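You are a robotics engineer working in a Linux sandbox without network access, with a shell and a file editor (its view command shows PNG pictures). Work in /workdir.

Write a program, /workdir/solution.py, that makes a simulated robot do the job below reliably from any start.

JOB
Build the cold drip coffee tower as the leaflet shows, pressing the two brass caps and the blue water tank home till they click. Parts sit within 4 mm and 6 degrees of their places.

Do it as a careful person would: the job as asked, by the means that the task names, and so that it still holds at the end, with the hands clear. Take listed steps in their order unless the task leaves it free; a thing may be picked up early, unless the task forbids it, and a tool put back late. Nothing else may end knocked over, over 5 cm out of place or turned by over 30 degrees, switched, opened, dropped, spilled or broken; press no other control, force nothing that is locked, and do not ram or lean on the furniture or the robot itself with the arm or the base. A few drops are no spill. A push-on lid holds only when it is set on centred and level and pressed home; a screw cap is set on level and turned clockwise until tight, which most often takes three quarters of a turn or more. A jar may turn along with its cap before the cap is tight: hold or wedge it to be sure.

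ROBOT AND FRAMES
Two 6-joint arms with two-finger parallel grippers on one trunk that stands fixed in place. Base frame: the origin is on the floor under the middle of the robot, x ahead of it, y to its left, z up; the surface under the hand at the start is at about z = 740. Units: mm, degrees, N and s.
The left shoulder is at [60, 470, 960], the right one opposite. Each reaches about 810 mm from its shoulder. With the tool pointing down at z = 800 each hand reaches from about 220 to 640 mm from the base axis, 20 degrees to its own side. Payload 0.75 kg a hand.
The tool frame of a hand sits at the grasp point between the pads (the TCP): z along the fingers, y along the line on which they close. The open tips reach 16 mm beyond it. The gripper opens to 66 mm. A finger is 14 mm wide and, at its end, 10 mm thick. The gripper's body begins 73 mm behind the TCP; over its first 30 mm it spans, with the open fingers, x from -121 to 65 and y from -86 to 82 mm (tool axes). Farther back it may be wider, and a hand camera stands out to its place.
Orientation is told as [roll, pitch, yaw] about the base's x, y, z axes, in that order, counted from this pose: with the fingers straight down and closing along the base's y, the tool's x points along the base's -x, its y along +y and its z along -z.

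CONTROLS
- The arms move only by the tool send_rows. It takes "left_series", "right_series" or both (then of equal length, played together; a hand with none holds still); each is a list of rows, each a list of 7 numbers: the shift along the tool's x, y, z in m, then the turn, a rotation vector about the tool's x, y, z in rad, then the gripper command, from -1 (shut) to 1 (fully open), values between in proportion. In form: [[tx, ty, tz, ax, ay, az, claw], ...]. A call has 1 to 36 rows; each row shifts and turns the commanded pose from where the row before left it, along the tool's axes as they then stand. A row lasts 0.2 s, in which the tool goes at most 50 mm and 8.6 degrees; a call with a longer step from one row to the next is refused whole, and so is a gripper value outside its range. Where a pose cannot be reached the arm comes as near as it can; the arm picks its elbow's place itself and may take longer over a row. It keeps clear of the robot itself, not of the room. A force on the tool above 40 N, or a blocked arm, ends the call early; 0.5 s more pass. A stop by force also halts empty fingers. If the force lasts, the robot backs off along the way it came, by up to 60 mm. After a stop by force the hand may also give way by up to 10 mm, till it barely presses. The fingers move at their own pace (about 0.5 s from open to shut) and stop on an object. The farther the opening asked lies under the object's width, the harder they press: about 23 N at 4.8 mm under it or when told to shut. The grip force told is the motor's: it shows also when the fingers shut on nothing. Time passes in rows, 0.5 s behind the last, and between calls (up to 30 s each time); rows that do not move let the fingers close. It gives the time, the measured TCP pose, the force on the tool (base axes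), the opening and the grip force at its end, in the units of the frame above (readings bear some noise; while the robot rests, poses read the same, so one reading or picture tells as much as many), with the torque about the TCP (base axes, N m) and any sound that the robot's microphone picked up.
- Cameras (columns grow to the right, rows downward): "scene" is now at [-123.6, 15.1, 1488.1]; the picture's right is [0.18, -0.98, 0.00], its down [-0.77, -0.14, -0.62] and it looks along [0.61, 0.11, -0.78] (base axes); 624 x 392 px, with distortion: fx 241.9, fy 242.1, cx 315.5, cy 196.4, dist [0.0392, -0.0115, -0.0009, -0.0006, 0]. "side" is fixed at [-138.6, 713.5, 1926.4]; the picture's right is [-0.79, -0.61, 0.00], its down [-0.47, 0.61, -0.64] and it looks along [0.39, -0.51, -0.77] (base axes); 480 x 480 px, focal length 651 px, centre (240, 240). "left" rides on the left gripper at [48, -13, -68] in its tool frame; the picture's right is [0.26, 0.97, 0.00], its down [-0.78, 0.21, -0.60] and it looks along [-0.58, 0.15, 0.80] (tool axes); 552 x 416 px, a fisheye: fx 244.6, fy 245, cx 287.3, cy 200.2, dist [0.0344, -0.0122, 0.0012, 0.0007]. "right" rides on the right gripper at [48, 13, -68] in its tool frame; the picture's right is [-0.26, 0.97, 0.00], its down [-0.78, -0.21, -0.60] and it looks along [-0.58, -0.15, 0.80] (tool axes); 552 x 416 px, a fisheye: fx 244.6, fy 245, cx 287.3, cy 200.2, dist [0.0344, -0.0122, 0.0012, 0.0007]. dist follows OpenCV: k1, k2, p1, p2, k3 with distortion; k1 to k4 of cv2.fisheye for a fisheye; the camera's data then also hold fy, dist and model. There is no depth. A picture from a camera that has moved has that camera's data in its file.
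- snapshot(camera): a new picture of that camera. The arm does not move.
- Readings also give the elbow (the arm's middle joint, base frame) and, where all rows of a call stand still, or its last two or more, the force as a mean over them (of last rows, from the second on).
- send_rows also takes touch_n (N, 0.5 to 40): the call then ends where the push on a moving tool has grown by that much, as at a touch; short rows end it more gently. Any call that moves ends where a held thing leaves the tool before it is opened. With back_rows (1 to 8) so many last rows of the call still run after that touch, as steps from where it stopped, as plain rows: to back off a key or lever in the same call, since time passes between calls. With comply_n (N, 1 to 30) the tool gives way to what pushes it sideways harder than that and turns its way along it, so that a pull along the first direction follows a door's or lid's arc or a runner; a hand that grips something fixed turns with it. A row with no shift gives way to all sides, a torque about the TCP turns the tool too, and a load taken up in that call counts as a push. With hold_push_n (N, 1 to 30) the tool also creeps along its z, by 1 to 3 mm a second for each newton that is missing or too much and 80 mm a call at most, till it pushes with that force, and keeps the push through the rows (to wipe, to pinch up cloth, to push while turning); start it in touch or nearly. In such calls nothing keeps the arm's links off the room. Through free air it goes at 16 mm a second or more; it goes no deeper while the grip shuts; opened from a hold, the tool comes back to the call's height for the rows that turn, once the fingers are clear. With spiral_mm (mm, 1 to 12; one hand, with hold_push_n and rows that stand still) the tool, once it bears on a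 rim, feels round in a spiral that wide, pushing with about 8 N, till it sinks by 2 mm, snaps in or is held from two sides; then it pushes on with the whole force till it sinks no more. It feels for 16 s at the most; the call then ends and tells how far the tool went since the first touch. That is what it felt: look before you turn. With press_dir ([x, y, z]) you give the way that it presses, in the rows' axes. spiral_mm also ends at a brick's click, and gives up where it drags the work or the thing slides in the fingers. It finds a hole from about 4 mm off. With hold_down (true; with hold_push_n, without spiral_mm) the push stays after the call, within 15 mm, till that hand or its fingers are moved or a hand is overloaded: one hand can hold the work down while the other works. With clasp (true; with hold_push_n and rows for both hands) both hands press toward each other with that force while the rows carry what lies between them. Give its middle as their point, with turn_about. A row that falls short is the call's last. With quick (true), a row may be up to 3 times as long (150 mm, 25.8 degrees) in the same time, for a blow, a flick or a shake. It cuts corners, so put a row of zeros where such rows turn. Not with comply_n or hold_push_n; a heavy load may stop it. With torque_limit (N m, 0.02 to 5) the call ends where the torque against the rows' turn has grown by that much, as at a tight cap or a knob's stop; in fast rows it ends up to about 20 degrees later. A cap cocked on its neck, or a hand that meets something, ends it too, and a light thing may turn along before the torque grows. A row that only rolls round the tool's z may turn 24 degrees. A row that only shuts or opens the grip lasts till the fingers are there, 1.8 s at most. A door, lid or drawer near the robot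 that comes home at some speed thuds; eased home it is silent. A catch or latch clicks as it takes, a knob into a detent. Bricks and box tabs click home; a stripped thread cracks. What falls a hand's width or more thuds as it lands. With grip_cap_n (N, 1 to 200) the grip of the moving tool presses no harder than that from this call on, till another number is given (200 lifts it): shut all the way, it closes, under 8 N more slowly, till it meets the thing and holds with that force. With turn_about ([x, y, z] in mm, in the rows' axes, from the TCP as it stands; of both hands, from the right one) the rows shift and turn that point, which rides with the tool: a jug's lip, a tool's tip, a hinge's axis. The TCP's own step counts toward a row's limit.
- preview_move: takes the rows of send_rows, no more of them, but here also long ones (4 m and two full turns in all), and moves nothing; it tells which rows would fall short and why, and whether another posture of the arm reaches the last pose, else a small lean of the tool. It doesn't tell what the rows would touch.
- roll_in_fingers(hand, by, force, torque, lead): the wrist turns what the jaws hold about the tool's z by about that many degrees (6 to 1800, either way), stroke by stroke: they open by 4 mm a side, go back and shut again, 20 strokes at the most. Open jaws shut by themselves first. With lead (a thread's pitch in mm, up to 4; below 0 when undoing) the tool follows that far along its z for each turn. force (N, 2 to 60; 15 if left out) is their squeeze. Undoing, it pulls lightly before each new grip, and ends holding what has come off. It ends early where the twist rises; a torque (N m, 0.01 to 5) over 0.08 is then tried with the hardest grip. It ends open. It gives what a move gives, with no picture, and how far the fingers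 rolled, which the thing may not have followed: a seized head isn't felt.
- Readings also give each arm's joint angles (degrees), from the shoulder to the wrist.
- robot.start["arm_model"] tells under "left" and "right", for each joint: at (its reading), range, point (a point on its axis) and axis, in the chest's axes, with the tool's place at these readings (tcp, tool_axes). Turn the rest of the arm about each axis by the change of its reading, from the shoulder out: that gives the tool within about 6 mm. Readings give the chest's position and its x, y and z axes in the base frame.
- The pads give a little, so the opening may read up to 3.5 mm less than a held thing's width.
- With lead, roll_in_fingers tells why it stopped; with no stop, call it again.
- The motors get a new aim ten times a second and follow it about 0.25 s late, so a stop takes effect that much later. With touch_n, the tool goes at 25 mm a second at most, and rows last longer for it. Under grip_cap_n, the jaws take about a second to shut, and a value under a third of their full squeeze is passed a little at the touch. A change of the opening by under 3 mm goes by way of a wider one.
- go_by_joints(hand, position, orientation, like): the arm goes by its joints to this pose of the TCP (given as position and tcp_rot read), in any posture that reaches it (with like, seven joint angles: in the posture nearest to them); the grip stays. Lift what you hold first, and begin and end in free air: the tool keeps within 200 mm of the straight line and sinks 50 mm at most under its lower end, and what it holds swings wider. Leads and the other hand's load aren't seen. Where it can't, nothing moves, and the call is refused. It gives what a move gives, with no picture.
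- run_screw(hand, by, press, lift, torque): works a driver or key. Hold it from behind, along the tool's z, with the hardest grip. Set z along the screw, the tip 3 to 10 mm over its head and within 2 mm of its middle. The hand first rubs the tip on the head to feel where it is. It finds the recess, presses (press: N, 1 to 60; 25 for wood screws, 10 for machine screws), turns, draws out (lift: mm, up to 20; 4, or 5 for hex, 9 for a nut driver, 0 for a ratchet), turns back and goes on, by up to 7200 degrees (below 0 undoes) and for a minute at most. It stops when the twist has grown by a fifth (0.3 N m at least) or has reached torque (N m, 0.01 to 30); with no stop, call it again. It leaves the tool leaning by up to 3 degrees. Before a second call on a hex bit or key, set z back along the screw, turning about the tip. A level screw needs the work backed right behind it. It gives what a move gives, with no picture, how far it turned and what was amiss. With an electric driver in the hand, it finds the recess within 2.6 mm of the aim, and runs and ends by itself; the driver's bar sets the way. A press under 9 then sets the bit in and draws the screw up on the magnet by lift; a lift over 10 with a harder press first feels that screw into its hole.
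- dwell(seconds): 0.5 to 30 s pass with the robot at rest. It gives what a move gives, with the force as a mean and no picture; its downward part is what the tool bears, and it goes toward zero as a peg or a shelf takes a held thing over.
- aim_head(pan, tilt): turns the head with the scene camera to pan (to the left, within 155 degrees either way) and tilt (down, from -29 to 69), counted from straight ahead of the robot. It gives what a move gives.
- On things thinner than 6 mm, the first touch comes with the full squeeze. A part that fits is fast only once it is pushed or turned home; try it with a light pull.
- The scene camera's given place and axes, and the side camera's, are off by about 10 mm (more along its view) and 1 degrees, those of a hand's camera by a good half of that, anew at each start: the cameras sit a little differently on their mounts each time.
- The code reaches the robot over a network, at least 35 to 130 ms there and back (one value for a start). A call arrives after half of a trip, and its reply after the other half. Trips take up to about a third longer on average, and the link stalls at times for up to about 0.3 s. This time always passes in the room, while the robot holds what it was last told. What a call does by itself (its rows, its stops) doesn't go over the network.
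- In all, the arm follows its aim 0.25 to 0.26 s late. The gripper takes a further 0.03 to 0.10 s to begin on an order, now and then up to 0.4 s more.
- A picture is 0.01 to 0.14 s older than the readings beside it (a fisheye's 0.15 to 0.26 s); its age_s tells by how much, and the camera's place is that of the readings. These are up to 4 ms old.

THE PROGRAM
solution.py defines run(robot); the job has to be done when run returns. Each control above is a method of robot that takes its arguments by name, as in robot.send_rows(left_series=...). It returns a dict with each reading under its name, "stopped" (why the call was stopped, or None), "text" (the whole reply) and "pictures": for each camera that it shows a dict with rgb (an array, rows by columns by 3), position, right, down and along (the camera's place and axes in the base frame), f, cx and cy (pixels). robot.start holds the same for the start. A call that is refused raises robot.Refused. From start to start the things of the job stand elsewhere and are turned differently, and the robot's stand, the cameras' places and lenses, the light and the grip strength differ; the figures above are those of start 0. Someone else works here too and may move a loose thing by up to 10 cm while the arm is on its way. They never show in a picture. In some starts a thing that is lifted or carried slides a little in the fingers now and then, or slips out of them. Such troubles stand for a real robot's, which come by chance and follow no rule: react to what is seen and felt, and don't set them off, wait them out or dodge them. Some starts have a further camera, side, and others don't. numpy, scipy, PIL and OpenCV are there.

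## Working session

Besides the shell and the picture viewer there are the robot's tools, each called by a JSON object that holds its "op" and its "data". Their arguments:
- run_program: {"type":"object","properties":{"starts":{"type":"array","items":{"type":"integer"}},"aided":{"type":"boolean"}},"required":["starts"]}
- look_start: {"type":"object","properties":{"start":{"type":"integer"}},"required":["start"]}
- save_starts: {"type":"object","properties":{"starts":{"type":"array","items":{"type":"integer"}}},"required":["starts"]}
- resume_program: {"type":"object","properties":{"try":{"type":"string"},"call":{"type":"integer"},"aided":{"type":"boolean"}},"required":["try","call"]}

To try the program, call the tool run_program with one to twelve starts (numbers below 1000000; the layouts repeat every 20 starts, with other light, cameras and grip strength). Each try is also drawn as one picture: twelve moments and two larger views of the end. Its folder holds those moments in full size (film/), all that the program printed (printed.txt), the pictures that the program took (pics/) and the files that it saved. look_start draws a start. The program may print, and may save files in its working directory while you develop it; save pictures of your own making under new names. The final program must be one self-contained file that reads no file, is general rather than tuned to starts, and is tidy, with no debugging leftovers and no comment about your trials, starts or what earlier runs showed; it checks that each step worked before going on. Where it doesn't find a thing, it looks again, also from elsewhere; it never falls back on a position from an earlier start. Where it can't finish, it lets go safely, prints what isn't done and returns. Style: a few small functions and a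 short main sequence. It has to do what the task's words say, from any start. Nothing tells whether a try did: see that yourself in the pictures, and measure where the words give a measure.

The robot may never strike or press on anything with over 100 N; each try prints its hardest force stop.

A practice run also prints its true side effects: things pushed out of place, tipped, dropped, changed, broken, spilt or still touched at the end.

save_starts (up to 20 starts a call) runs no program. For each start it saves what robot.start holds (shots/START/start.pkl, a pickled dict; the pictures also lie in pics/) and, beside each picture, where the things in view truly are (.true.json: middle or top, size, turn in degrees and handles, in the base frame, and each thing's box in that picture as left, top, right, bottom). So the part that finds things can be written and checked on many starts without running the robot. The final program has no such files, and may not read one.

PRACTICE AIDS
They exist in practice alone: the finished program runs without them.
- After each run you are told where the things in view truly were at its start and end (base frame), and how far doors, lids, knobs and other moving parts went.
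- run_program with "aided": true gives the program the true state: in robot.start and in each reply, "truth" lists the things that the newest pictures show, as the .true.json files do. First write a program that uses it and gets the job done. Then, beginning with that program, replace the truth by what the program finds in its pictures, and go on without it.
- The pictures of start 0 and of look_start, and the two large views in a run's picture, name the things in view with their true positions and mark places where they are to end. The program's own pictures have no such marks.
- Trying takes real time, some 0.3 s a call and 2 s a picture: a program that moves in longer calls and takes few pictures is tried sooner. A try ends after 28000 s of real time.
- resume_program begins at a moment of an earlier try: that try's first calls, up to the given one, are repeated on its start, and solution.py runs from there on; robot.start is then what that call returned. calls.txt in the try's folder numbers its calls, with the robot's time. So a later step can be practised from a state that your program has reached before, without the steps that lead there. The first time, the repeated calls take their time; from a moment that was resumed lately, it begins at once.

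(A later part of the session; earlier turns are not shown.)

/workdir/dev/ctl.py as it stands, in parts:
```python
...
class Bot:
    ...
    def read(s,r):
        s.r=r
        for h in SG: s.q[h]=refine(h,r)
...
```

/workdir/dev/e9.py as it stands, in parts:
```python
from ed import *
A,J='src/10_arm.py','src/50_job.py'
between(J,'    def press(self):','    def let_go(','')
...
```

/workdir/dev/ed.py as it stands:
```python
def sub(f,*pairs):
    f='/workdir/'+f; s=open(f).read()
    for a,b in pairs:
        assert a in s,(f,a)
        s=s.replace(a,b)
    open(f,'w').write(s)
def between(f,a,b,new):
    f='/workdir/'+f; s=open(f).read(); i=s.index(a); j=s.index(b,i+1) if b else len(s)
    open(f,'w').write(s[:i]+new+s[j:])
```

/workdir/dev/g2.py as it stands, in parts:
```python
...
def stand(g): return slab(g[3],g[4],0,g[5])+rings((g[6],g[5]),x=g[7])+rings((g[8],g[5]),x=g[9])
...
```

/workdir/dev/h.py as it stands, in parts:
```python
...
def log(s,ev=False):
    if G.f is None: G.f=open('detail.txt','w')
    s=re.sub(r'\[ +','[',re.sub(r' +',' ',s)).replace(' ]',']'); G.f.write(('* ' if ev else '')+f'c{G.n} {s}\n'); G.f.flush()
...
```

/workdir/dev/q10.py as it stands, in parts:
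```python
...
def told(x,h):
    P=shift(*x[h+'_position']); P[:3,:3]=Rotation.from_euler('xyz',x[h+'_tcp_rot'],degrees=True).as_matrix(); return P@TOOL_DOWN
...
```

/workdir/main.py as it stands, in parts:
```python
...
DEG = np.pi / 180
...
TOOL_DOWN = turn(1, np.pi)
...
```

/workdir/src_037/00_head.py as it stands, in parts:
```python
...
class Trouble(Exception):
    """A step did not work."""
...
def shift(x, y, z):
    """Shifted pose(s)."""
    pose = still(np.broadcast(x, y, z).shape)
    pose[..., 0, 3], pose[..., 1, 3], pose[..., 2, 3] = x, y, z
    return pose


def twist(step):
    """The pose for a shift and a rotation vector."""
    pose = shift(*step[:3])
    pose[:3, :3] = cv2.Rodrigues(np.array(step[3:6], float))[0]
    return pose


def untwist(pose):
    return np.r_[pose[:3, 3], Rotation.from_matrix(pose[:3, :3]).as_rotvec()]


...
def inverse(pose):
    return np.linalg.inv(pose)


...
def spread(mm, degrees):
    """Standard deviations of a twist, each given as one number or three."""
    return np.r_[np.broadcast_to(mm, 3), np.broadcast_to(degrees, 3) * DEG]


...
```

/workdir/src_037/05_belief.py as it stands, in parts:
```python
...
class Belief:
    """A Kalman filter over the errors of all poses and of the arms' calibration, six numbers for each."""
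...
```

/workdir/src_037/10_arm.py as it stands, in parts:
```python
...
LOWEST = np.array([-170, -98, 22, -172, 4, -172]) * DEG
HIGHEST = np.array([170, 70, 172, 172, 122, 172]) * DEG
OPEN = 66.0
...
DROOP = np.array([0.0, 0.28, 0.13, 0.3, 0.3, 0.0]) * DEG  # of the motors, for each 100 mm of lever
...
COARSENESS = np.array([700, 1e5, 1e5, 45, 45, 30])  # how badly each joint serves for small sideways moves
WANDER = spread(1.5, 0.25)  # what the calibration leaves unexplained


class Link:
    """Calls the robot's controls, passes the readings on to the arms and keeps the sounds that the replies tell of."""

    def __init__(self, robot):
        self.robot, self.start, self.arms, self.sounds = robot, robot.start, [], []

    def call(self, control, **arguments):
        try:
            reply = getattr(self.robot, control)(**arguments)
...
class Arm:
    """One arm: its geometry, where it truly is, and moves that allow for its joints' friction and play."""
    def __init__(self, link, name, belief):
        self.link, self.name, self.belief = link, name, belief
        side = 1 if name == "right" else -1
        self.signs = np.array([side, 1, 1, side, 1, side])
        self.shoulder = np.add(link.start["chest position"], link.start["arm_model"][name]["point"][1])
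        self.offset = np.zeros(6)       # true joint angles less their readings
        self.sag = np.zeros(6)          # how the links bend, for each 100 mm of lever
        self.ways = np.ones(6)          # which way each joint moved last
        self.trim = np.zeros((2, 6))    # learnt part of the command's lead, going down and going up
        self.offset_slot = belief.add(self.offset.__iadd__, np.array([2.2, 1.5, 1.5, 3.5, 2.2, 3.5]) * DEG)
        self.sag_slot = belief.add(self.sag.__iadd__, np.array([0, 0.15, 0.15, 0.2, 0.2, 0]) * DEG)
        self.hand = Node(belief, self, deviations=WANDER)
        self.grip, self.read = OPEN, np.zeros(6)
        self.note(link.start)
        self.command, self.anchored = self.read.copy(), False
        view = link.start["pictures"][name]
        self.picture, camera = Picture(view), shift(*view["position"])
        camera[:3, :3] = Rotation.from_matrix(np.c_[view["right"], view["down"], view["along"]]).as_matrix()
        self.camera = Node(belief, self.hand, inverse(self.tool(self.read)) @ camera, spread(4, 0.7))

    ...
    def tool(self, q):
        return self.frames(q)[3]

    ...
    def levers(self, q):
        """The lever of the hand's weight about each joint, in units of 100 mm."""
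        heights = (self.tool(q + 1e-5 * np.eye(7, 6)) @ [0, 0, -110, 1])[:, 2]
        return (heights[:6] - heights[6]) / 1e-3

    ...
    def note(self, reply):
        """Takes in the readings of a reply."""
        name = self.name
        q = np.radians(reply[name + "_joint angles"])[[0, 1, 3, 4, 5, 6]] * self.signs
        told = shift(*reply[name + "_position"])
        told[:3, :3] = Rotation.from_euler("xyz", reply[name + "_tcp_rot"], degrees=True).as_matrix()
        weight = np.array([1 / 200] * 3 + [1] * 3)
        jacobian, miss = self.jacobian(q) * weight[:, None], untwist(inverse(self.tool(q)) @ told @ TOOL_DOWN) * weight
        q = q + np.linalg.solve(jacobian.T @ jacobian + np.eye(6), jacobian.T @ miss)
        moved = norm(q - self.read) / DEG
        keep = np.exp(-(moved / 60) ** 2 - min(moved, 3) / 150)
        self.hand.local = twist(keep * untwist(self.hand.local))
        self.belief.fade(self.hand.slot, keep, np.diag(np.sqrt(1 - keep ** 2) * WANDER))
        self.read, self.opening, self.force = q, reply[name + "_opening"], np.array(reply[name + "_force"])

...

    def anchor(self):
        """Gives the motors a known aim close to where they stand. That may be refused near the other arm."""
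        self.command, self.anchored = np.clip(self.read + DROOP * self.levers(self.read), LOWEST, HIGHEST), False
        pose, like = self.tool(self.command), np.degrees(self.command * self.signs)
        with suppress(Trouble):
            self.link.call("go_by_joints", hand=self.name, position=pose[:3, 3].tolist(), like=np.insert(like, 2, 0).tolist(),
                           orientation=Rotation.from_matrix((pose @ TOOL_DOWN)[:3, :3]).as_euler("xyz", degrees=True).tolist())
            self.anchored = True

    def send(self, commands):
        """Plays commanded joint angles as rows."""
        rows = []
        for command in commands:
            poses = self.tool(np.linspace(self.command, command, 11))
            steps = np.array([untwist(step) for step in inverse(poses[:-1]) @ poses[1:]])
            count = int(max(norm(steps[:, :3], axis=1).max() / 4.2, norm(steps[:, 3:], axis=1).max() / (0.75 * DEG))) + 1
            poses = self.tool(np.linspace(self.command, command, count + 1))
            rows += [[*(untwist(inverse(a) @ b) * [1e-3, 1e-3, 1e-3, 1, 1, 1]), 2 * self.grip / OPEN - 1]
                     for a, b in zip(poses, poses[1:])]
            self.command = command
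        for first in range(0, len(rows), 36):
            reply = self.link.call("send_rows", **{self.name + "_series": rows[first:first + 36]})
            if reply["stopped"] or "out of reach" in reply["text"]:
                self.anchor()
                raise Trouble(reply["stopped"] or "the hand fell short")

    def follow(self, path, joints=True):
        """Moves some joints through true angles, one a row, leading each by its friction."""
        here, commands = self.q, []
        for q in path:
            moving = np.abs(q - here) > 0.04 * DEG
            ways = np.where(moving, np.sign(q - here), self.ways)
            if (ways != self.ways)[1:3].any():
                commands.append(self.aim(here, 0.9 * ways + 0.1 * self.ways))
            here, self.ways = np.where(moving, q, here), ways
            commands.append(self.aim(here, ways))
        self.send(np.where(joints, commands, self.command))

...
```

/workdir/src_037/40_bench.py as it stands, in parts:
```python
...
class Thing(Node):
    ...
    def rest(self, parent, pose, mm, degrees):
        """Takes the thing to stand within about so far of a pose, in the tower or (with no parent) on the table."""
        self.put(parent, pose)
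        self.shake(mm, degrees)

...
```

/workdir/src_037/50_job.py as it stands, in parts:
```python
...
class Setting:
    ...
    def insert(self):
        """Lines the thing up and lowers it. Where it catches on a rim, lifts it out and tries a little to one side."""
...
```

```bash
cd /workdir; cat src/15_kinds.py dev/h.py; cat dev/ev.sh dev/dt.sh dev/ed.py
```

```text
# ---------------------------------------------------------------- the things on the table

@lru_cache(8)
def fingers(opening):
    """Both fingers, in the tool's axes."""
    shape = Shape()
    for side in (1, -1):
        tip, waist, knuckle, root = (
            [(x, side * (opening / 2 + y), z) for x, y in ((far, inner), (near, inner), (near, outer), (far, outer))]
            for far, near, inner, outer, z in ((-3, 7, 0, 1.6, 16), (-14, 13.4, 3.15, 15.9, -16),
                                               (-20, 24, 4.5, 23, -33), (-33, 24, 6, 30, -72)))
        edges = ((tip[0], tip[1]), *list(zip(tip, waist))[:3])
        shape += Shape((Hull(tip + waist), Hull(waist + knuckle + root)), edges)
    return shape


PALM = (block((-25, 25), (-86, 86), (-107, -73)) + block((25, 66), (-35, 35), (-102, -66))
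        + block((-125, -25), (-30, 30), (-140, -95)) + lathe((38, -235), (38, -107)))
TUBE = lathe((38, 0), (38, 330))


def hand_skin():
    """Points on the hand, and by how much of the opening each moves along y."""
    finger = [[(x, y, z) for x in xs for y in ys] for xs, ys, z in (
        ((-6, 8), (0, 8), 16), ((-14, 14), (2, 16), -16), ((-20, 24), (4, 23), -33), ((-33, 24), (6, 30), -72))]
    finger = np.vstack([Hull(low + high).skin(step) for low, high, step in zip(finger, finger[1:], (6, 9, 11))])
    body = np.vstack([hull.skin(14) for hull in PALM.hulls])
    return np.vstack([finger, finger * [1, -1, 1], body]), np.repeat([0.5, -0.5, 0], [len(finger), len(finger), len(body)])


HAND_SKIN, HAND_SPREAD = hand_skin()
FOREARM_SKIN = apply(turn(1, np.pi / 2), TUBE.hulls[0].skin(20))


@dataclass(eq=False)
class Kind:
    """A kind of thing: how it looks, and how it is handled."""
    name: str
    shape: Shape
    tint: tuple             # logs of red to green, blue to green and green, against the table's; and their spread
    width: float = 0        # between the fingers
    pinch: float = 0        # height of the grip
    depth: float = 8        # how far the fingertips pass that height
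    entry: float = 0        # how deep it goes into its place
    tilts: tuple = (0, 70)  # of the hand from the thing's axis, in degrees
    lifts: tuple = (0,)     # heights above the table at which it may be found
    round: bool = True
    clear: bool = False

    def __post_init__(self):
        self.corners = self.shape.corners
        self.height, self.size = self.corners[:, 2].max(), int(np.ptp(self.corners, axis=0).max())
        self.middle = (self.corners.min(0) + self.corners.max(0)) / 2
        self.faint = 0.22 if self.clear else 0.32  # the least edge support for taking it as found


def shelf(hole):
    return slab(180, 56, 0, 9) + rings((5.5, 9), x=72) + rings((5.5, 9), x=-72) + rings((hole, 9))


def marks(radius, *heights):
    return rings(*((radius + 0.1, z + side) for z in heights for side in (-0.6, 0.6)))


DARK = ((0.28, -0.18, -0.8), (0.06, 0.08, 0.22))
PALE = ((0.14, -0.28, 0.0), (0.04, 0.06, 0.17))
BRASS = ((0.23, -0.72, -0.18), (0.06, 0.17, 0.35))
WHITE = ((0.0, -0.01, 0.38), (0.03, 0.03, 0.13))
STEEL = ((0.0, 0.02, 0.0), (0.03, 0.03, 0.5))
GLASS = ((-0.01, 0.01, 0.06), (0.03, 0.03, 0.15))
AMBER = ((0.17, -0.16, -0.1), (0.06, 0.08, 0.15))
BLUE = ((-0.14, 0.11, 0.0), (0.05, 0.04, 0.15))
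PRINT = ((0.03, -0.04, 0.15), (0.06, 0.08, 0.35))

PIN = ((4.4, 20), (4.4, 37.7))
BASE = Kind("base", slab(200, 110, 4, 8.5) + slab(194.6, 104.6, 8.5, 20) + lathe(*PIN, x=72) + lathe(*PIN, x=-72)
            + lathe((34, 20), (34, 26.6)) + rings((30.1, 26.6)), DARK, lifts=(4,), round=False)
BEAKER = Kind("beaker", lathe((28, 0), (28, 70)) + rings((25.7, 70)) + marks(28, 25, 45, 65.1), GLASS, 56, 52, 10, 7, clear=True)
DARK_POST = Kind("dark post", lathe((10.4, 0), (10.4, 92), (4.6, 92), (4.6, 117), (3.3, 119)), DARK,
                 21, 70, 12, 18, (0, 85), (0, 12))
PALE_POST = Kind("pale post", lathe((10.4, 0), (10.4, 80), (4.6, 80), (4.6, 89), (3.45, 89), (3.45, 98.5), (2.1, 100)), PALE,
                 21, 60, 12, 18, (0, 85), (0, 12))
DARK_SHELF = Kind("dark shelf", shelf(18.5), DARK, 56, 4.5, 7, 27, lifts=(0, 14), round=False)
PALE_SHELF = Kind("pale shelf", shelf(10.5), PALE, 56, 4.5, 7, 20, lifts=(0, 14), round=False)
FUNNEL = Kind("funnel", lathe((15.8, 0), (17.7, 2.6), (17.7, 18), (26, 18), (26, 60)) + rings((22.6, 60)), AMBER,
              52, 45, 10, 18, clear=True)
FILTER = Kind("filter", lathe((21.5, 0), (21.5, 2.5), (2.9, 2.5), (2.9, 15), (5.9, 15), (5.9, 26.4), (4.8, 28)), STEEL,
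              12, 23, 5.5, 16, (0, 30))
DISH = Kind("dish", lathe((20.7, 0), (21.8, 2), (21.8, 7), (27.5, 7), (27.5, 17)), WHITE, 55, 13, 6, 7)
CAP = Kind("cap", lathe((11, 0), (11, 12), (9.6, 16.3), (4.8, 20)), BRASS, 22, 9, 5, 11)
NOZZLE = Kind("nozzle", lathe((1.8, 0), (1.8, 8.5), (9.4, 8.5), (9.4, 18.5), (17.6, 18.5), (17.6, 34)) + rings((11.2, 34)), BRASS,
              36, 28, 6, 10)
TANK = Kind("tank", lathe((9, 0), (9, 11.5), (24.5, 11.5), (29, 19), (29, 72)) + rings((26.4, 72)) + marks(29, 36.2, 56.2), BLUE,
            58, 50, 10, 12, clear=True)
LID = Kind("lid", lathe((22.7, 0), (22.7, 7.8), (29, 7.8), (29, 12.8), (8.4, 12.8), (8.4, 24.2), (7.2, 26)), DARK, 17.5, 21, 5, 8)
EASEL = prism([(-214, 0, 0), (214, 0, 0), (214, 143, 260), (-214, 143, 260)], [(-214, 160, 0), (214, 160, 0), (214, 150, 260), (-214, 150, 260)])
LEAFLET = Kind("leaflet", Shape(EASEL.hulls, EASEL.edges[:4]), PRINT, round=False)
STAND = Kind("stand", slab(171, 60, 0, 22.5), WHITE, round=False)
RACK = Kind("rack", slab(230, 50, 0, 12), WHITE, round=False)
RAILS = Kind("rails", block((-52, -38), (-86, 86), (0, 14)) + block((38, 52), (-86, 86), (0, 14)) + slab(76, 14, 0, 9),
             ((0.19, -0.27, -0.3), (0.05, 0.07, 0.25)), round=False)

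FIXTURES = [LEAFLET, STAND, RACK, RAILS]
PARTS = [LEAFLET, DARK_SHELF, PALE_SHELF, RAILS, STAND, DARK_POST, DARK_POST, PALE_POST, PALE_POST, RACK,
         DISH, LID, NOZZLE, CAP, CAP, FUNNEL, TANK, FILTER, BEAKER]
"dev harness: runs main.run with logging only (truth, if there, is used for the log alone)"
import os; os.environ['OPENBLAS_NUM_THREADS']='1'
import sys,pickle,time,re,traceback,cProfile,resource; sys.path[:0]=['/workdir/dev','/workdir']
import main
from main import *
np.set_printoptions(precision=1,suppress=True,linewidth=220)
KINDS={k.name:k for k in [BASE]+PARTS}
def kname(n):
    w=n.split()
    if w[1]=='tower' and w[0] in('dark','pale'): return w[0]+' '+w[2]
    return 'filter' if 'filter' in n else w[-1]
PROFILE=False
class G: start=None; stop=9999; notes=[]; ev=[]; depth=0; pics=[]; npk=0; n=0; truth=[]; looks=[]; known={}; f=None; bench=None; t=0
def log(s,ev=False):
    if G.f is None: G.f=open('detail.txt','w')
    s=re.sub(r'\[ +','[',re.sub(r' +',' ',s)).replace(' ]',']'); G.f.write(('* ' if ev else '')+f'c{G.n} {s}\n'); G.f.flush()
main.print=lambda s:log('PRINT '+s,True)
class Rec:
    def __init__(s,robot): s.robot=robot; s.start=robot.start; s.Refused=robot.Refused
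    def __getattr__(s,n):
        f=getattr(s.robot,n)
        def g(**kw):
            if G.n>=G.stop: raise SystemExit
            r=f(**kw); G.n+=1; G.t=r['text'].split('t: ')[1].split()[0] if 't: ' in r['text'] else G.t
            if n=='snapshot': keep_pic(r['pictures'][kw['camera']])
            if n=='snapshot': G.truth=r.get('truth',[]); watch_truth()
            for l in r['text'].split('\n'):
                if not re.match(r'(t:|hardest press|stops so far|left_|right_|chest|head pan|taken|(left|right) joints allow)',l): log('TEXT '+l[:150],'snap' not in l)
            return r
        return g
def watch_truth():
    held=[t.kind.name for t in (G.bench.things if G.bench else []) if t.parent and not isinstance(t.parent,Thing)]
    for t in G.truth:
        k=kname(t['name']); L=G.known.setdefault(k,[]); c=np.array(t['centre']); d=[norm(c-p) for p in L]
        if len(L)<(2 if 'post' in k or k=='cap' else 1) and min(d,default=99)>8: L.append(c); continue
        i=int(np.argmin(d))
        if d[i]>4 and k not in held and k!=getattr(G,'just',None): log(f'MOVED {k} {L[i]} -> {c} tilt {t["tilt"]}',True)
        if d[i]>4 and len(L)>1 and k in held:
            h=[x for x in G.bench.things if x.kind.name==k and x.parent and not isinstance(x.parent,Thing)]; i=getattr(G,'hi',i) if getattr(G,'hk',None) is h[0] else i; G.hi,G.hk=i,h[0]
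        L[i]=c
    G.just=held[0] if held else None
def true_of(th):
    c=apply(th.pose(),[0,0,th.kind.height/2]); T=[t for t in G.truth if kname(t['name'])==th.kind.name]
    return min(T,key=lambda t:norm(t['centre']-c)) if T else None
def vs(th):
    t=true_of(th)
    return f" e{apply(th.pose(),[0,0,th.kind.height/2])-t['centre']} lean {lean_of(th.pose())/DEG:.1f}/{t['tilt']} foot {t['foot_top_z'][0]-740:.0f}" if t else ''
_look=Bench.look
def look(b,arm,focus=None):
    G.bench=b; G.notes=[]; before=arm.camera.pose(); p0=focus.pose() if focus else None; G.sup={}; fit=_look(b,arm,focus); d=untwist(inverse(before)@arm.camera.pose())
    fr=sys._getframe(1)
    while fr.f_code.co_name in('g','sight','glance','<listcomp>'): fr=fr.f_back
    S=fr.f_locals.get('self'); S=S if isinstance(S,Setting) else None; s=f'L{len(G.looks)} {fr.f_code.co_name} {arm.name[0]} j{norm(d[:3]):.1f}/{norm(d[3:])/DEG:.1f}'; ev=False
    if focus:
        u=untwist(inverse(p0)@focus.pose()); s+=f' {focus.kind.name} {fit.support:.2f}/{fit.count} d{norm(u[:3]):.1f}/{norm(u[3:5])/DEG:.1f}'+vs(focus); ev=norm(u[:3])>9
        if S: s+=f' off {S.off()[:3,3]} mis {S.misfit():.1f}'
        elif 'carry' in fr.f_locals: u=untwist(inverse(arm.hand.pose())@focus.pose()@fr.f_locals['carry'].grip); s+=f' rel {u[:3]} {u[3:]/DEG}'
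        s+=f' op {arm.opening} F{np.round(arm.force)}' if arm.opening<64 else ''
    else: s+=' '+' '.join(f'{t.kind.name[0]}{t.kind.name[-3:]}:{f.support:.2f}' for t,f in G.sup.items() if f.count>20)
    log(s,ev)
    G.looks.append(dict(notes=G.notes,h=arm.name,n=G.n,cam=arm.camera.pose(),hand=arm.hand.pose(),opening=arm.opening,truth=G.truth,fn=fr.f_code.co_name,q=arm.q,read=arm.read,ways=arm.ways.copy(),command=arm.command.copy(),force=arm.force,
        focus=b.things.index(focus) if focus else None,things=[(t.kind.name,t.pose(),G.sup[t].support if t in G.sup else None,t.parent is arm.hand,t.placed,t.lost) for t in b.things]))
    return fit
Bench.look=look
_measure=Bench.measure
def measure(b,arm,node,*a,**k):
    fit=_measure(b,arm,node,*a,**k)
    if isinstance(node,Thing) and hasattr(G,'sup'): G.sup[node]=fit
    return fit
Bench.measure=measure
def wrapf(owner,name,before=None,after=None):
    f=getattr(owner,name)
    def g(*a,**k):
        if before: before(*a)
        r=f(*a,**k)
        if after: after(r,*a)
        return r
    setattr(owner,name,g)
def tilt_of(P): return np.arccos(-P[2,2])/DEG
wrapf(main,'fit_part',lambda b,k,s:log(f'== {k.name} t{G.t} cpu{time.process_time():.0f}'))
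wrapf(main,'take',lambda b,t,c:log(f'take {t.kind.name} {c.arm.name} cost {c.cost:.1f} {"RELAY" if isinstance(c.goal,Spot) else ""} at {t.pose()[:3,3]} lean {lean_of(t.pose())/DEG:.0f} hand tilt {tilt_of(t.pose()@c.grip):.0f}/{tilt_of(c.grip):.0f}'))
wrapf(main,'find',None,lambda r,k,v,*a:log(f'find {k.name} {r[1]:.2f} {apply(r[0],k.middle)} tilt {lean_of(r[0])/DEG:.0f} views {len(v)}'))
wrapf(Bench,'search',lambda b,t:log(f'search {t.kind.name}'),lambda r,b,t:log(f'found {t.kind.name}'+vs(t),True))
wrapf(main,'leave',lambda b:log('leave '+', '.join(f'{a.name} {a.offset/DEG}' for a in b.arms)))
def keep_pic(p,flush=False):
    if p is not None: G.pics.append(dict({k:v for k,v in p.items() if k!='rgb'},jpg=cv2.imencode('.jpg',np.ascontiguousarray(p['rgb'][...,::-1]),[cv2.IMWRITE_JPEG_QUALITY,95,cv2.IMWRITE_JPEG_SAMPLING_FACTOR,cv2.IMWRITE_JPEG_SAMPLING_FACTOR_444])[1]))
    if len(G.pics)==100 or flush: pickle.dump(G.pics,open(f'shots{G.npk}.pkl','wb')); G.npk+=1; G.pics=[]
def idx(n): return None if n is None else n.parent.name if isinstance(n.parent,Arm) else n.slot.start//6
def event(owner,name,args):
    f=getattr(owner,name)
    def g(s,*a,**k):
        if not G.depth: G.ev.append((name,)+args(s,*a,**k))
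        elif name=='note': G.notes.append((name,)+args(s,*a,**k))
        G.depth+=1
        try: return f(s,*a,**k)
        finally: G.depth-=1
    setattr(owner,name,g)
event(Arm,'note',lambda s,r:(s.name,{k:v for k,v in r.items() if k.startswith(s.name+'_')},s.ways.copy(),getattr(s,'command',np.zeros(6)).copy(),s.grip))
event(Bench,'look',lambda s,arm,focus=None:(arm.name,idx(focus),len(G.looks),[(idx(t),t.kind.name,t.lost,t.placed) for t in s.things]))
event(Bench,'measure',lambda s,arm,node,*a,guess=None,**k:(arm.name,idx(node),None if guess is None else inverse(arm.camera.pose())@guess))
for n in('waver','shake'): event(Thing,n,lambda s,*mm:(idx(s),*mm))
event(Thing,'grasp',lambda s,arm:(idx(s),arm.name))
event(Thing,'lay',lambda s,pose:(idx(s),pose,G.bench.base.pose()))
event(Thing,'rest',lambda s,parent,pose,*mm:(idx(s),idx(parent),pose,mm,s.pose(),G.bench.base.pose()))
event(Thing,'put',lambda s,parent,pose:(idx(s),idx(parent),pose))
event(Thing,'loosen',lambda s,dev:(idx(s),dev))
class P(pickle.Pickler):
    def persistent_id(s,o): return o.name if isinstance(o,Kind) else 'link' if isinstance(o,Link) else 'pic' if isinstance(o,Picture) else None
def checkpoint(b,what,obj=None):
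    with open(f'ck{G.n}_{what}.pkl','wb') as f: P(f).dump((b,obj))
def restore(robot,path):
    link=Link(robot)
    class U(pickle.Unpickler):
        def persistent_load(s,i): return link if i=='link' else None if i=='pic' else KINDS[i]
    b,obj=U(open(path,"rb")).load(); link.arms=b.arms; G.bench=b
    for a in b.arms:
        if hasattr(robot,"snapshot"): a.picture=link.picture(a.name)
    return b,obj
wrapf(main,'fit_part',lambda b,k,s:checkpoint(b,k.name.replace(' ','')))
wrapf(Setting,'insert',lambda s:s.kind in(PALE_SHELF,CAP,TANK,FILTER) and checkpoint(s.bench,'enter'+s.kind.name.replace(' ',''),s))
def finish(b):
    steps=STEPS[sum(t.placed for t in b.things)-1:]
    try:
        while steps: main.fit_part(b,steps[0][0],Site(b,*steps[0])); steps=steps[1:]
    except Trouble as t: log(f'PRINT Not done {t}',True)
    main.leave(b)
def run(robot,job=None):
    t0=time.time(); cv2.setNumThreads(1); pr=cProfile.Profile()
    import ctypes
        for n in('scipy_openblas_set_num_threads64_','scipy_openblas_set_num_threads','openblas_set_num_threads'):
            if hasattr(ctypes.CDLL(l),n): getattr(ctypes.CDLL(l),n)(1)
    if PROFILE: pr.enable()
    try: (job or main.run)(Rec(robot))
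    except SystemExit: pass
    except Exception: log('CRASH '+traceback.format_exc()[-900:],True)
    log(f'END looks {len(G.looks)} t{G.t} wall {time.time()-t0:.0f} cpu {time.process_time():.0f} mem {resource.getrusage(0).ru_maxrss//1000}',True); PROFILE and pr.dump_stats('prof.out'); pickle.dump(G.looks,open('log.pkl','wb')); keep_pic(None,True)
    pickle.dump(dict(ev=G.ev,start=dict(robot.start,pictures={h:robot.start['pictures'].get(h) for h in('left','right')})),open('events.pkl','wb'))
#!/bin/bash
# ev.sh RUN [max lines per start]: events of each start
for d in /workdir/runs/$1*; do echo "## $(basename $d) relays $(grep -c RELAY $d/detail.txt)"; grep '^\*' $d/detail.txt | cut -c3-170 | awk -v n=${2:-12} '{a[NR]=$0} END{for(i=1;i<=NR;i++) if(i<=n-2||i>NR-2) print a[i]; else if(i==n-1) print "..."}'; done
#!/bin/bash
# dt.sh RUNDIR FROM TO : detail lines between two call numbers
awk -v a=$2 -v b=$3 '{s=$0; sub(/^\* /,"",s); split(s,w," "); n=substr(w[1],2)+0; if(n>=a&&n<=b) print s}' /workdir/runs/$1/detail.txt | cut -c1-${4:-170}
def sub(f,*pairs):
    f='/workdir/'+f; s=open(f).read()
    for a,b in pairs:
        assert a in s,(f,a)
        s=s.replace(a,b)
    open(f,'w').write(s)
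def between(f,a,b,new):
    f='/workdir/'+f; s=open(f).read(); i=s.index(a); j=s.index(b,i+1) if b else len(s)
    open(f,'w').write(s[:i]+new+s[j:])
```

```bash
cd /workdir/dev; export OPENBLAS_NUM_THREADS=1; cat > /tmp/e1.py <<'EOF'
import sys; sys.path.insert(0,'/workdir/dev')
from ed import *
between('src/10_arm.py','    def anchor(self):','    def follow(self','''    def anchor(self):
        """Gives the motors a known aim close to where they stand. That may be refused near the other arm."""
        self.command, self.anchored = np.clip(self.read + DROOP * self.levers(self.read), LOWEST, HIGHEST), False
        self.sent, like = self.tool(self.command), np.degrees(self.command * self.signs)
        position = self.sent[:3, 3].round(1)
        orientation = Rotation.from_matrix((self.sent @ TOOL_DOWN)[:3, :3]).as_euler("xyz", degrees=True).round(1)
        with suppress(Trouble):
            self.link.call("go_by_joints", hand=self.name, position=position.tolist(), orientation=orientation.tolist(),
                           like=np.insert(like, 2, 0).tolist())
            self.sent, self.anchored = told_pose(position, orientation), True

    def row(self, pose):
        """The row that takes the motors' aim on to a pose. Rows count to four decimals; the next one makes up the rest."""
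        row = (untwist(inverse(self.sent) @ pose) * ROW_UNITS).round(4)
        self.sent = self.sent @ twist(row / ROW_UNITS)
        return [*row, 2 * self.grip / OPEN - 1]

    def send(self, commands):
        """Plays commanded joint angles as rows."""
        rows = []
        for command in commands:
            poses = self.tool(np.linspace(self.command, command, 11))
            steps = np.array([untwist(step) for step in inverse(poses[:-1]) @ poses[1:]])
            count = int(max(norm(steps[:, :3], axis=1).max() / 4.2, norm(steps[:, 3:], axis=1).max() / (0.75 * DEG))) + 1
            rows += [self.row(pose) for pose in self.tool(np.linspace(self.command, command, count + 1)[1:])]
            self.command = command
        for first in range(0, len(rows), 36):
            reply = self.link.call("send_rows", **{self.name + "_series": rows[first:first + 36]})
            if reply["stopped"] or "out of reach" in reply["text"]:
                self.anchor()
                raise Trouble(reply["stopped"] or "the hand fell short")

''')
sub('src/10_arm.py',
('''        told = shift(*reply[name + "_position"])
        told[:3, :3] = Rotation.from_euler("xyz", reply[name + "_tcp_rot"], degrees=True).as_matrix()
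        weight = np.array([1 / 200] * 3 + [1] * 3)
        jacobian, miss = self.jacobian(q) * weight[:, None], untwist(inverse(self.tool(q)) @ told @ TOOL_DOWN) * weight
''','''        told, weight = told_pose(reply[name + "_position"], reply[name + "_tcp_rot"]), np.array([1 / 200] * 3 + [1] * 3)
        jacobian, miss = self.jacobian(q) * weight[:, None], untwist(inverse(self.tool(q)) @ told) * weight
'''),
('''        self.command, self.anchored = self.read.copy(), False
''','''        self.command, self.sent, self.anchored = self.read.copy(), self.tool(self.read), False
'''),
('''WANDER = spread(1.5, 0.25)  # what the calibration leaves unexplained

''','''WANDER = spread(1.5, 0.25)  # what the calibration leaves unexplained
ROW_UNITS = np.array([1e-3, 1e-3, 1e-3, 1, 1, 1])


def told_pose(position, degrees):
    """A tool's pose from its position and its roll, pitch and yaw, as the robot tells them."""
    pose = shift(*position)
    pose[:3, :3] = Rotation.from_euler("xyz", degrees, degrees=True).as_matrix()
    return pose @ TOOL_DOWN

'''))
EOF
python3 /tmp/e1.py; cd ..; python3 build.py; cat > solution.py <<'EOF'
import sys; sys.path[:0]=['/workdir/dev','/workdir']
import h
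from h import *
def job(robot):
    link=Link(robot); belief=Belief(); arm=Arm(link,'right',belief); link.arms=[arm]; arm.anchor()
    def show(s):
        out=[]
        for sg in (1,-1):
            arm.send([arm.command+sg*np.array([2,3,3,3,3,3])*DEG]); arm.send([arm.command-sg*np.array([2,3,3,3,3,3])*DEG]); out.append(arm.read.copy())
        q=np.mean(out,0); A,B=arm.tool(q),arm.tool(arm.command); log(f'{s} {(A-B)[:3,3]} {untwist(inverse(B)@A)[3:]/DEG}',True)
    show('start')
    for name,j,a in (('wrist',4,1),('shoulder',1,2.3),('elbow',2,1.5),('waist',0,1)):
        c=arm.command.copy(); arm.send([c+np.eye(6)[j]*a*DEG,c]*108); show(name)
    arm.anchor(); show('anchored')
def run(robot): h.run(robot,job)
EOF
cat runs/038_start268/detail.txt | grep '^\*'
```

```text
* c5 start [-0.4 0.8 -10.6] [1.1 1.3 -0.]
* c17 tiny shifts (11.5) [0.4 0.1 -10.8] [1. 1.1 -0.1]
* c22 anchored [1.5 0.5 -11.4] [1. 1.3 -0.]
* c34 tiny turns (0.66) [0.3 1.1 -10.8] [1. 1.3 0.]
* c39 anchored [-0.1 0.9 -9.9] [1. 1.3 -0.1]
* c49 wrist [0.6 0.6 -16.] [0.9 1.1 -0.1]
* c54 anchored [0.5 2.1 -9.4] [1.1 1.2 0.2]
* c64 shoulder [-9.6 -7. -11.7] [1.3 1.3 0.1]
* c69 anchored [0.8 -0.2 -9.5] [1. 1.1 -0.]
* c79 elbow [5.8 3.9 -3.9] [1. 1.2 -0.]
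* c84 anchored [0.7 1.5 -8.7] [1. 1.2 0.]
* c94 waist [-2. -0.6 -1.5] [1.1 1.2 -0.]
* c99 anchored [0.4 1.1 -9.6] [1. 1.2 -0.1]
* c99 END looks 0 t371.0 wall 146 cpu 2 mem 94
```

{"op": "run_program", "data": {"starts": [268], "aided": true}}

```text
start 268: the program ran to its end; ended at 214 s after 50 calls; force stops 0; side effects: none; picture: runs/039_start268/film.png
truly, at the start (base frame, mm): coffee tower base middle [420.0, -103.0, 759.0], turned 82.0 degrees; dark tower post middle [616.0, 314.0, 811.0], turned -74.0 degrees; pale tower post middle [648.0, 202.0, 802.0], turned -74.0 degrees; dark tower post middle [632.0, 258.0, 811.0], turned -74.0 degrees; pale tower post middle [663.0, 147.0, 802.0], turned -74.0 degrees; dark tower shelf middle [485.0, -367.0, 758.0], turned -95.0 degrees; pale tower shelf middle [575.0, -376.0, 758.0], turned -95.0 degrees; small glass beaker middle [365.0, 147.0, 775.0], turned 152.0 degrees; amber coffee funnel middle [397.0, 331.0, 770.0], turned 145.0 degrees; steel filter disc middle [377.0, 55.0, 754.0], turned 123.0 degrees; white drip dish middle [465.0, 206.0, 748.0], turned -13.0 degrees; brass drip nozzle middle [309.0, -119.0, 757.0], turned 59.0 degrees; wooden tank lid middle [561.0, 46.0, 753.0], turned 178.0 degrees; brass post cap middle [341.0, -488.0, 750.0], turned -37.0 degrees; brass post cap middle [564.0, -28.0, 750.0], turned 150.0 degrees; blue water tank middle [291.0, -296.0, 776.0], turned -40.0 degrees
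truly, at the end (base frame, mm): coffee tower base middle [420.0, -103.0, 759.0], turned 82.0 degrees; dark tower post middle [616.0, 314.0, 811.0], turned -74.0 degrees; pale tower post middle [648.0, 202.0, 802.0], turned -74.0 degrees; dark tower post middle [632.0, 258.0, 811.0], turned -74.0 degrees; pale tower post middle [663.0, 147.0, 802.0], turned -74.0 degrees; dark tower shelf middle [485.0, -367.0, 758.0], turned -95.0 degrees; pale tower shelf middle [575.0, -376.0, 758.0], turned -95.0 degrees; small glass beaker middle [365.0, 147.0, 775.0], turned 152.0 degrees; amber coffee funnel middle [397.0, 331.0, 770.0], turned 145.0 degrees; steel filter disc middle [377.0, 55.0, 754.0], turned 123.0 degrees; white drip dish middle [465.0, 206.0, 748.0], turned -13.0 degrees; brass drip nozzle middle [309.0, -119.0, 757.0], turned 59.0 degrees; wooden tank lid middle [561.0, 46.0, 753.0], turned 178.0 degrees; brass post cap middle [341.0, -488.0, 750.0], turned -37.0 degrees; brass post cap middle [564.0, -28.0, 750.0], turned 150.0 degrees; blue water tank middle [291.0, -296.0, 776.0], turned -40.0 degrees
```

```bash
cd /workdir; grep '^\*' runs/039_start268/detail.txt; dev/dt.sh 037_start258 800 900 200 | head -70
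```

```text
* c5 start [-0.1 1.1 -9.8] [1.1 1.1 -0.]
* c15 wrist [0.4 -0.5 -9.6] [1. 1.1 0.1]
* c25 shoulder [-0.2 -0. -9.8] [1. 1.3 -0.]
* c35 elbow [-0.5 0.6 -10.2] [1. 1.1 -0.]
* c45 waist [-0.2 -0.9 -10.3] [1. 1.2 0.]
* c50 anchored [0.6 0. -9.4] [1.1 1.3 -0.1]
* c50 END looks 0 t213.9 wall 85 cpu 2 mem 95
c809 L242 line_up r j0.5/0.1 cap 0.73/145 d0.5/0.1 e[3.6 -1. 0.4] lean 3.4/4 foot 221 off [3.6 2.3 12.4] mis 5.9 op 20.6 F[4. 5. 2.]
c810 L243 line_up l j0.3/0.0 cap 0.46/22 d0.2/0.1 e[3.7 -1.1 0.6] lean 3.4/4 foot 221 off [3.7 2.3 12.5] mis 6.0
c827 L244 line_up r j0.4/0.0 cap 0.71/147 d0.4/0.1 e[3.4 -1.1 1.1] lean 3.5/4 foot 222 off [3.5 2.4 14.] mis 5.8 op 20.6 F[3. 5. 1.]
c828 L245 line_up l j0.2/0.0 cap 0.60/23 d0.2/0.1 e[3.5 -1.1 1.3] lean 3.6/4 foot 222 off [3.6 2.3 14.3] mis 5.9
c847 L246 line_up r j1.5/0.1 cap 0.70/151 d1.3/0.1 e[3.3 -2.2 0.3] lean 3.0/3 foot 218 off [3.2 1.2 9.3] mis 5.0 op 20.5 F[-3. -3. -2.]
c848 L247 line_up l j0.2/0.0 cap 0.46/22 d0.3/0.1 e[3.3 -2.2 0.6] lean 3.0/3 foot 218 off [3. 1.1 9.6] mis 4.7
c850 L248 enter r j0.1/0.0 cap 0.73/147 d0.1/0.0 e[2.8 -2. 0.6] lean 3.4/4 foot 215 off [5. 3.1 6.6] mis 8.2 op 20.5 F[2. 2. 3.]
c852 TEXT heard: snap
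c853 L249 seat r j1.2/0.1 cap 0.69/118 d0.7/0.1 e[2.6 -2.5 -0.7] lean 2.4/1 foot 210 off [3.6 2.7 0.4] mis 6.5 op 20.5 F[-5. -5. 11.]
c857 MOVED pale shelf [449. -68. 946.] -> [446. -71. 946.] tilt 0
c857 L250 check r j2.0/0.1 cap 0.79/124 d2.3/0.2 e[3.8 -0.2 -0.3] lean 2.9/0 foot 210 off [0.5 0.6 -0.3] mis 3.4 op 43.6 F[-9. -12. -4.]
c858 L251 check l j0.2/0.0 cap 0.44/45 d1.0/0.1 e[3.6 -0.6 0.6] lean 2.9/0 foot 210 off [0.2 0.3 0.6] mis 2.9
c858 == cap t1309.8 cpu76
c858 PRINT Not done: cap, nozzle, tank, lid (the cap could not be brought to its place).
c858 leave left [-0.2 -0.1 0.3 0.2 -1.5 -4.5], right [-0.7 0.2 0.1 1.1 -0.1 -0.4]
c860 END looks 252 t1322.0 wall 1620 cpu 78 mem 542
```

```bash
cd /workdir/dev; export OPENBLAS_NUM_THREADS=1; cat t_f.py | head -20; grep -n "take\|find\|found\|MOVED\|PRINT" ../runs/037_start258/detail.txt | cut -c1-170 | tail -50
```

```text
import h,pickle,glob
from h import *
class R: start={}
def ck(run,what,i=0):
    f=sorted(glob.glob(f'/workdir/runs/{run}/ck*_{what}.pkl'),key=lambda s:int(s.split('/ck')[-1].split('_')[0]))[i]; return restore(R,f)
if __name__=='__main__':
    b,_=ck('028_start248','cap',1); L=pickle.load(open('/workdir/runs/028_start248/log.pkl','rb')); arm=b.arms[1]
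    for i in (185,187,188,189,190,191):
        q=L[i]['q']; _,el,wr,tool=arm.frames(q); P=apply(el,FOREARM_SKIN)
        cap=[t for t in b.things if t.kind is CAP and t.placed][0]; c=apply(inverse(el),apply(cap.pose(),[0,0,20])); c2=apply(inverse(tool),apply(cap.pose(),[0,0,20]))
        print(i,q/DEG,gaps(np.float32(P[None]),b.obstacles()),'cap top in forearm',c,'in tool',c2, gaps(np.float32(apply(tool,hand_points(44))[None]),[o for o in b.obstacles() if o[1][2,3]>800]))
12:c24 find base 0.71 [452.3 -73. 760.9] tilt 0 views 1
21:c40 find leaflet 0.67 [723.8 -390. 870.] tilt 0 views 16
22:c40 find dark shelf 0.75 [493.8 -392.6 758.5] tilt 0 views 16
23:c40 find pale shelf 0.76 [584. -389.1 758.5] tilt 0 views 16
24:c40 find rails 0.41 [538.6 -391.8 747.] tilt 0 views 16
25:c40 find stand 0.82 [405.2 -331.9 751.2] tilt 0 views 16
26:c40 find dark post 0.64 [647.9 202. 811.5] tilt 0 views 16
27:c40 find dark post 0.62 [643.5 142.9 811.5] tilt 0 views 16
28:c40 find pale post 0.63 [633.5 28.3 802.] tilt 0 views 16
29:c40 find pale post 0.58 [637.3 85.9 802.] tilt 0 views 16
30:c40 find rack 0.57 [640.9 116.4 746.] tilt 0 views 16
31:c40 find dish 0.63 [658.3 299.8 748.5] tilt 0 views 16
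32:c40 find lid 0.71 [553.2 86.6 753.] tilt 0 views 16
33:c40 find nozzle 0.67 [414.8 -525.7 757.] tilt 0 views 16
34:c40 find cap 0.67 [325.5 -273.3 750.] tilt 0 views 16
35:c40 find cap 0.37 [287. -369. 750.] tilt 0 views 16
36:c40 find funnel 0.63 [414.4 78.1 770.] tilt 0 views 16
37:c40 find tank 0.54 [328.4 -361.9 774.5] tilt 41 views 16
38:c40 find filter 0.47 [352.3 300.9 754.] tilt 0 views 16
39:c40 find beaker 0.42 [424.9 352.4 775.] tilt 0 views 16
44:c47 find cap 0.59 [287.1 -368.6 750.] tilt 0 views 3
45:* c47 found cap e[3.1 2.4 0.] lean 0.0/0 foot 0
50:c57 find tank 0.47 [329. -362. 774.5] tilt 40 views 3
51:* c57 found tank e[3. 2. 1.5] lean 40.3/39 foot -16
53:c57 take beaker left cost 0.9 at [424.9 352.4 740.] lean 0 hand tilt 29/29
57:c67 L27 take l j2.1/0.4 beaker 0.48/771 d3.5/1.2 e[4.5 2.8 -0.7] lean 1.2/1 foot 48 rel [-1.4 0.2 -3.5] [-0.4 -1.1 -0.2] op 54.6 F[-1. 2. -7.]
69:c88 take dark post left cost 0.3 at [647.9 202. 752.] lean 0 hand tilt 29/29
75:c103 L43 take l j1.0/0.2 dark post 0.82/285 d3.9/0.7 e[7.1 -1.7 -1.4] lean 1.0/1 foot 63 rel [-2.8 -0.1 -2.9] [-0.1 0.6 0.2] op 19.7 F[-2. 2. -6.]
94:c138 take dark post left cost 2.0 at [643.2 144.1 752.4] lean 0 hand tilt 41/41
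100:* c153 MOVED pale post [633. 87. 802.] -> [635. 91. 802.] tilt 0
101:c153 L66 take l j2.3/0.2 dark post 0.89/233 d2.5/0.4 e[4. -3.1 -3.8] lean 1.3/1 foot 63 rel [-1.7 -0.2 0.] [-0.3 0.5 0.] op 19.4 F[-2. 0. -6.]
111:c170 take dark shelf right cost 4.3 at [491.6 -394.1 753.9] lean 0 hand tilt 0/0
115:c181 L78 take r j0.5/0.2 dark shelf 0.89/424 d1.6/0.2 e[-2. 1.7 -3.4] lean 0.2/0 foot 59 rel [-1.7 -0.1 -0.6] [-0.1 0.3 0.] op 54.7 F[3. -0. -7.]
129:c206 take funnel right cost 0.1 at [414.9 76.6 740.] lean 0 hand tilt 23/23
133:c216 L94 take r j1.1/0.3 funnel 0.85/371 d2.1/0.5 e[1.4 0.1 -2.8] lean 0.2/0 foot 41 rel [1.5 -0. -0.6] [-0. 0. 0.1] op 50.9 F[-1. 0. -6.]
143:c234 take filter left cost 1.5 at [352.2 300.3 740.] lean 0 hand tilt 30/30
147:c245 L106 take l j0.2/0.1 filter 0.75/204 d0.7/0.6 e[6.2 2.3 -1.] lean 0.7/0 foot 36 rel [-0. 0.1 -0.8] [-0.4 -0.4 -0.] op 10.7 F[-1. 3. -6.]
157:c262 take dish left cost 4.4 at [660.4 298.8 740.] lean 0 hand tilt 32/32
162:c274 L119 take l j0.0/0.0 dish 0.73/233 d0.5/0.4 e[7.4 -4.3 -0.5] lean 1.5/2 foot 21 rel [1.1 0. 0.3] [0.1 0.6 -0.3] op 53.2 F[7. -2. -6.]
172:c291 take pale post left cost 0.6 at [638.9 87.4 752.2] lean 0 hand tilt 38/38
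176:c301 L131 take l j1.6/0.3 pale post 0.77/277 d3.6/2.3 e[3.4 -2.9 -2.4] lean 2.6/4 foot 61 rel [-1.3 -0.1 -2.2] [-0.1 1.9 -0.1] op 19.3 F[-2. 0. -6.]
186:c319 take pale post left cost 1.8 at [634.1 29.8 752.1] lean 0 hand tilt 47/47
190:c329 L143 take l j0.1/0.0 pale post 0.80/225 d3.3/0.3 e[6.2 -0.1 -1.9] lean 0.7/0 foot 60 rel [-0.7 0.2 -0.1] [0. -0.3 0.1] op 19.4 F[-2. 1. -6.]
202:c351 take pale shelf right cost 4.8 at [581.4 -390.7 754.1] lean 0 hand tilt 7/7
205:c359 L156 take r j0.6/0.2 pale shelf 0.89/395 d1.9/0.3 e[-0.3 0.8 -2.7] lean 0.4/0 foot 50 rel [-2.2 0.1 -0.7] [0.5 -0.1 -0.2] op 55.2 F[0. 0. -5.]
252:* c580 MOVED pale post [379. -85. 912.] -> [376. -89. 911.] tilt 0
279:c743 take cap right cost 6.0 at [324.4 -274.9 740.3] lean 0 hand tilt 1/1
289:c768 L237 take r j1.3/0.1 cap 0.80/131 d1.4/0.3 e[1.7 0.2 -2.1] lean 0.9/0 foot 30 rel [1.1 -0.1 1.3] [-0.1 0.5 0.] op 20.6 F[-1. -0. -7.]
303:* c857 MOVED pale shelf [449. -68. 946.] -> [446. -71. 946.] tilt 0
307:* c858 PRINT Not done: cap, nozzle, tank, lid (the cap could not be brought to its place).
```

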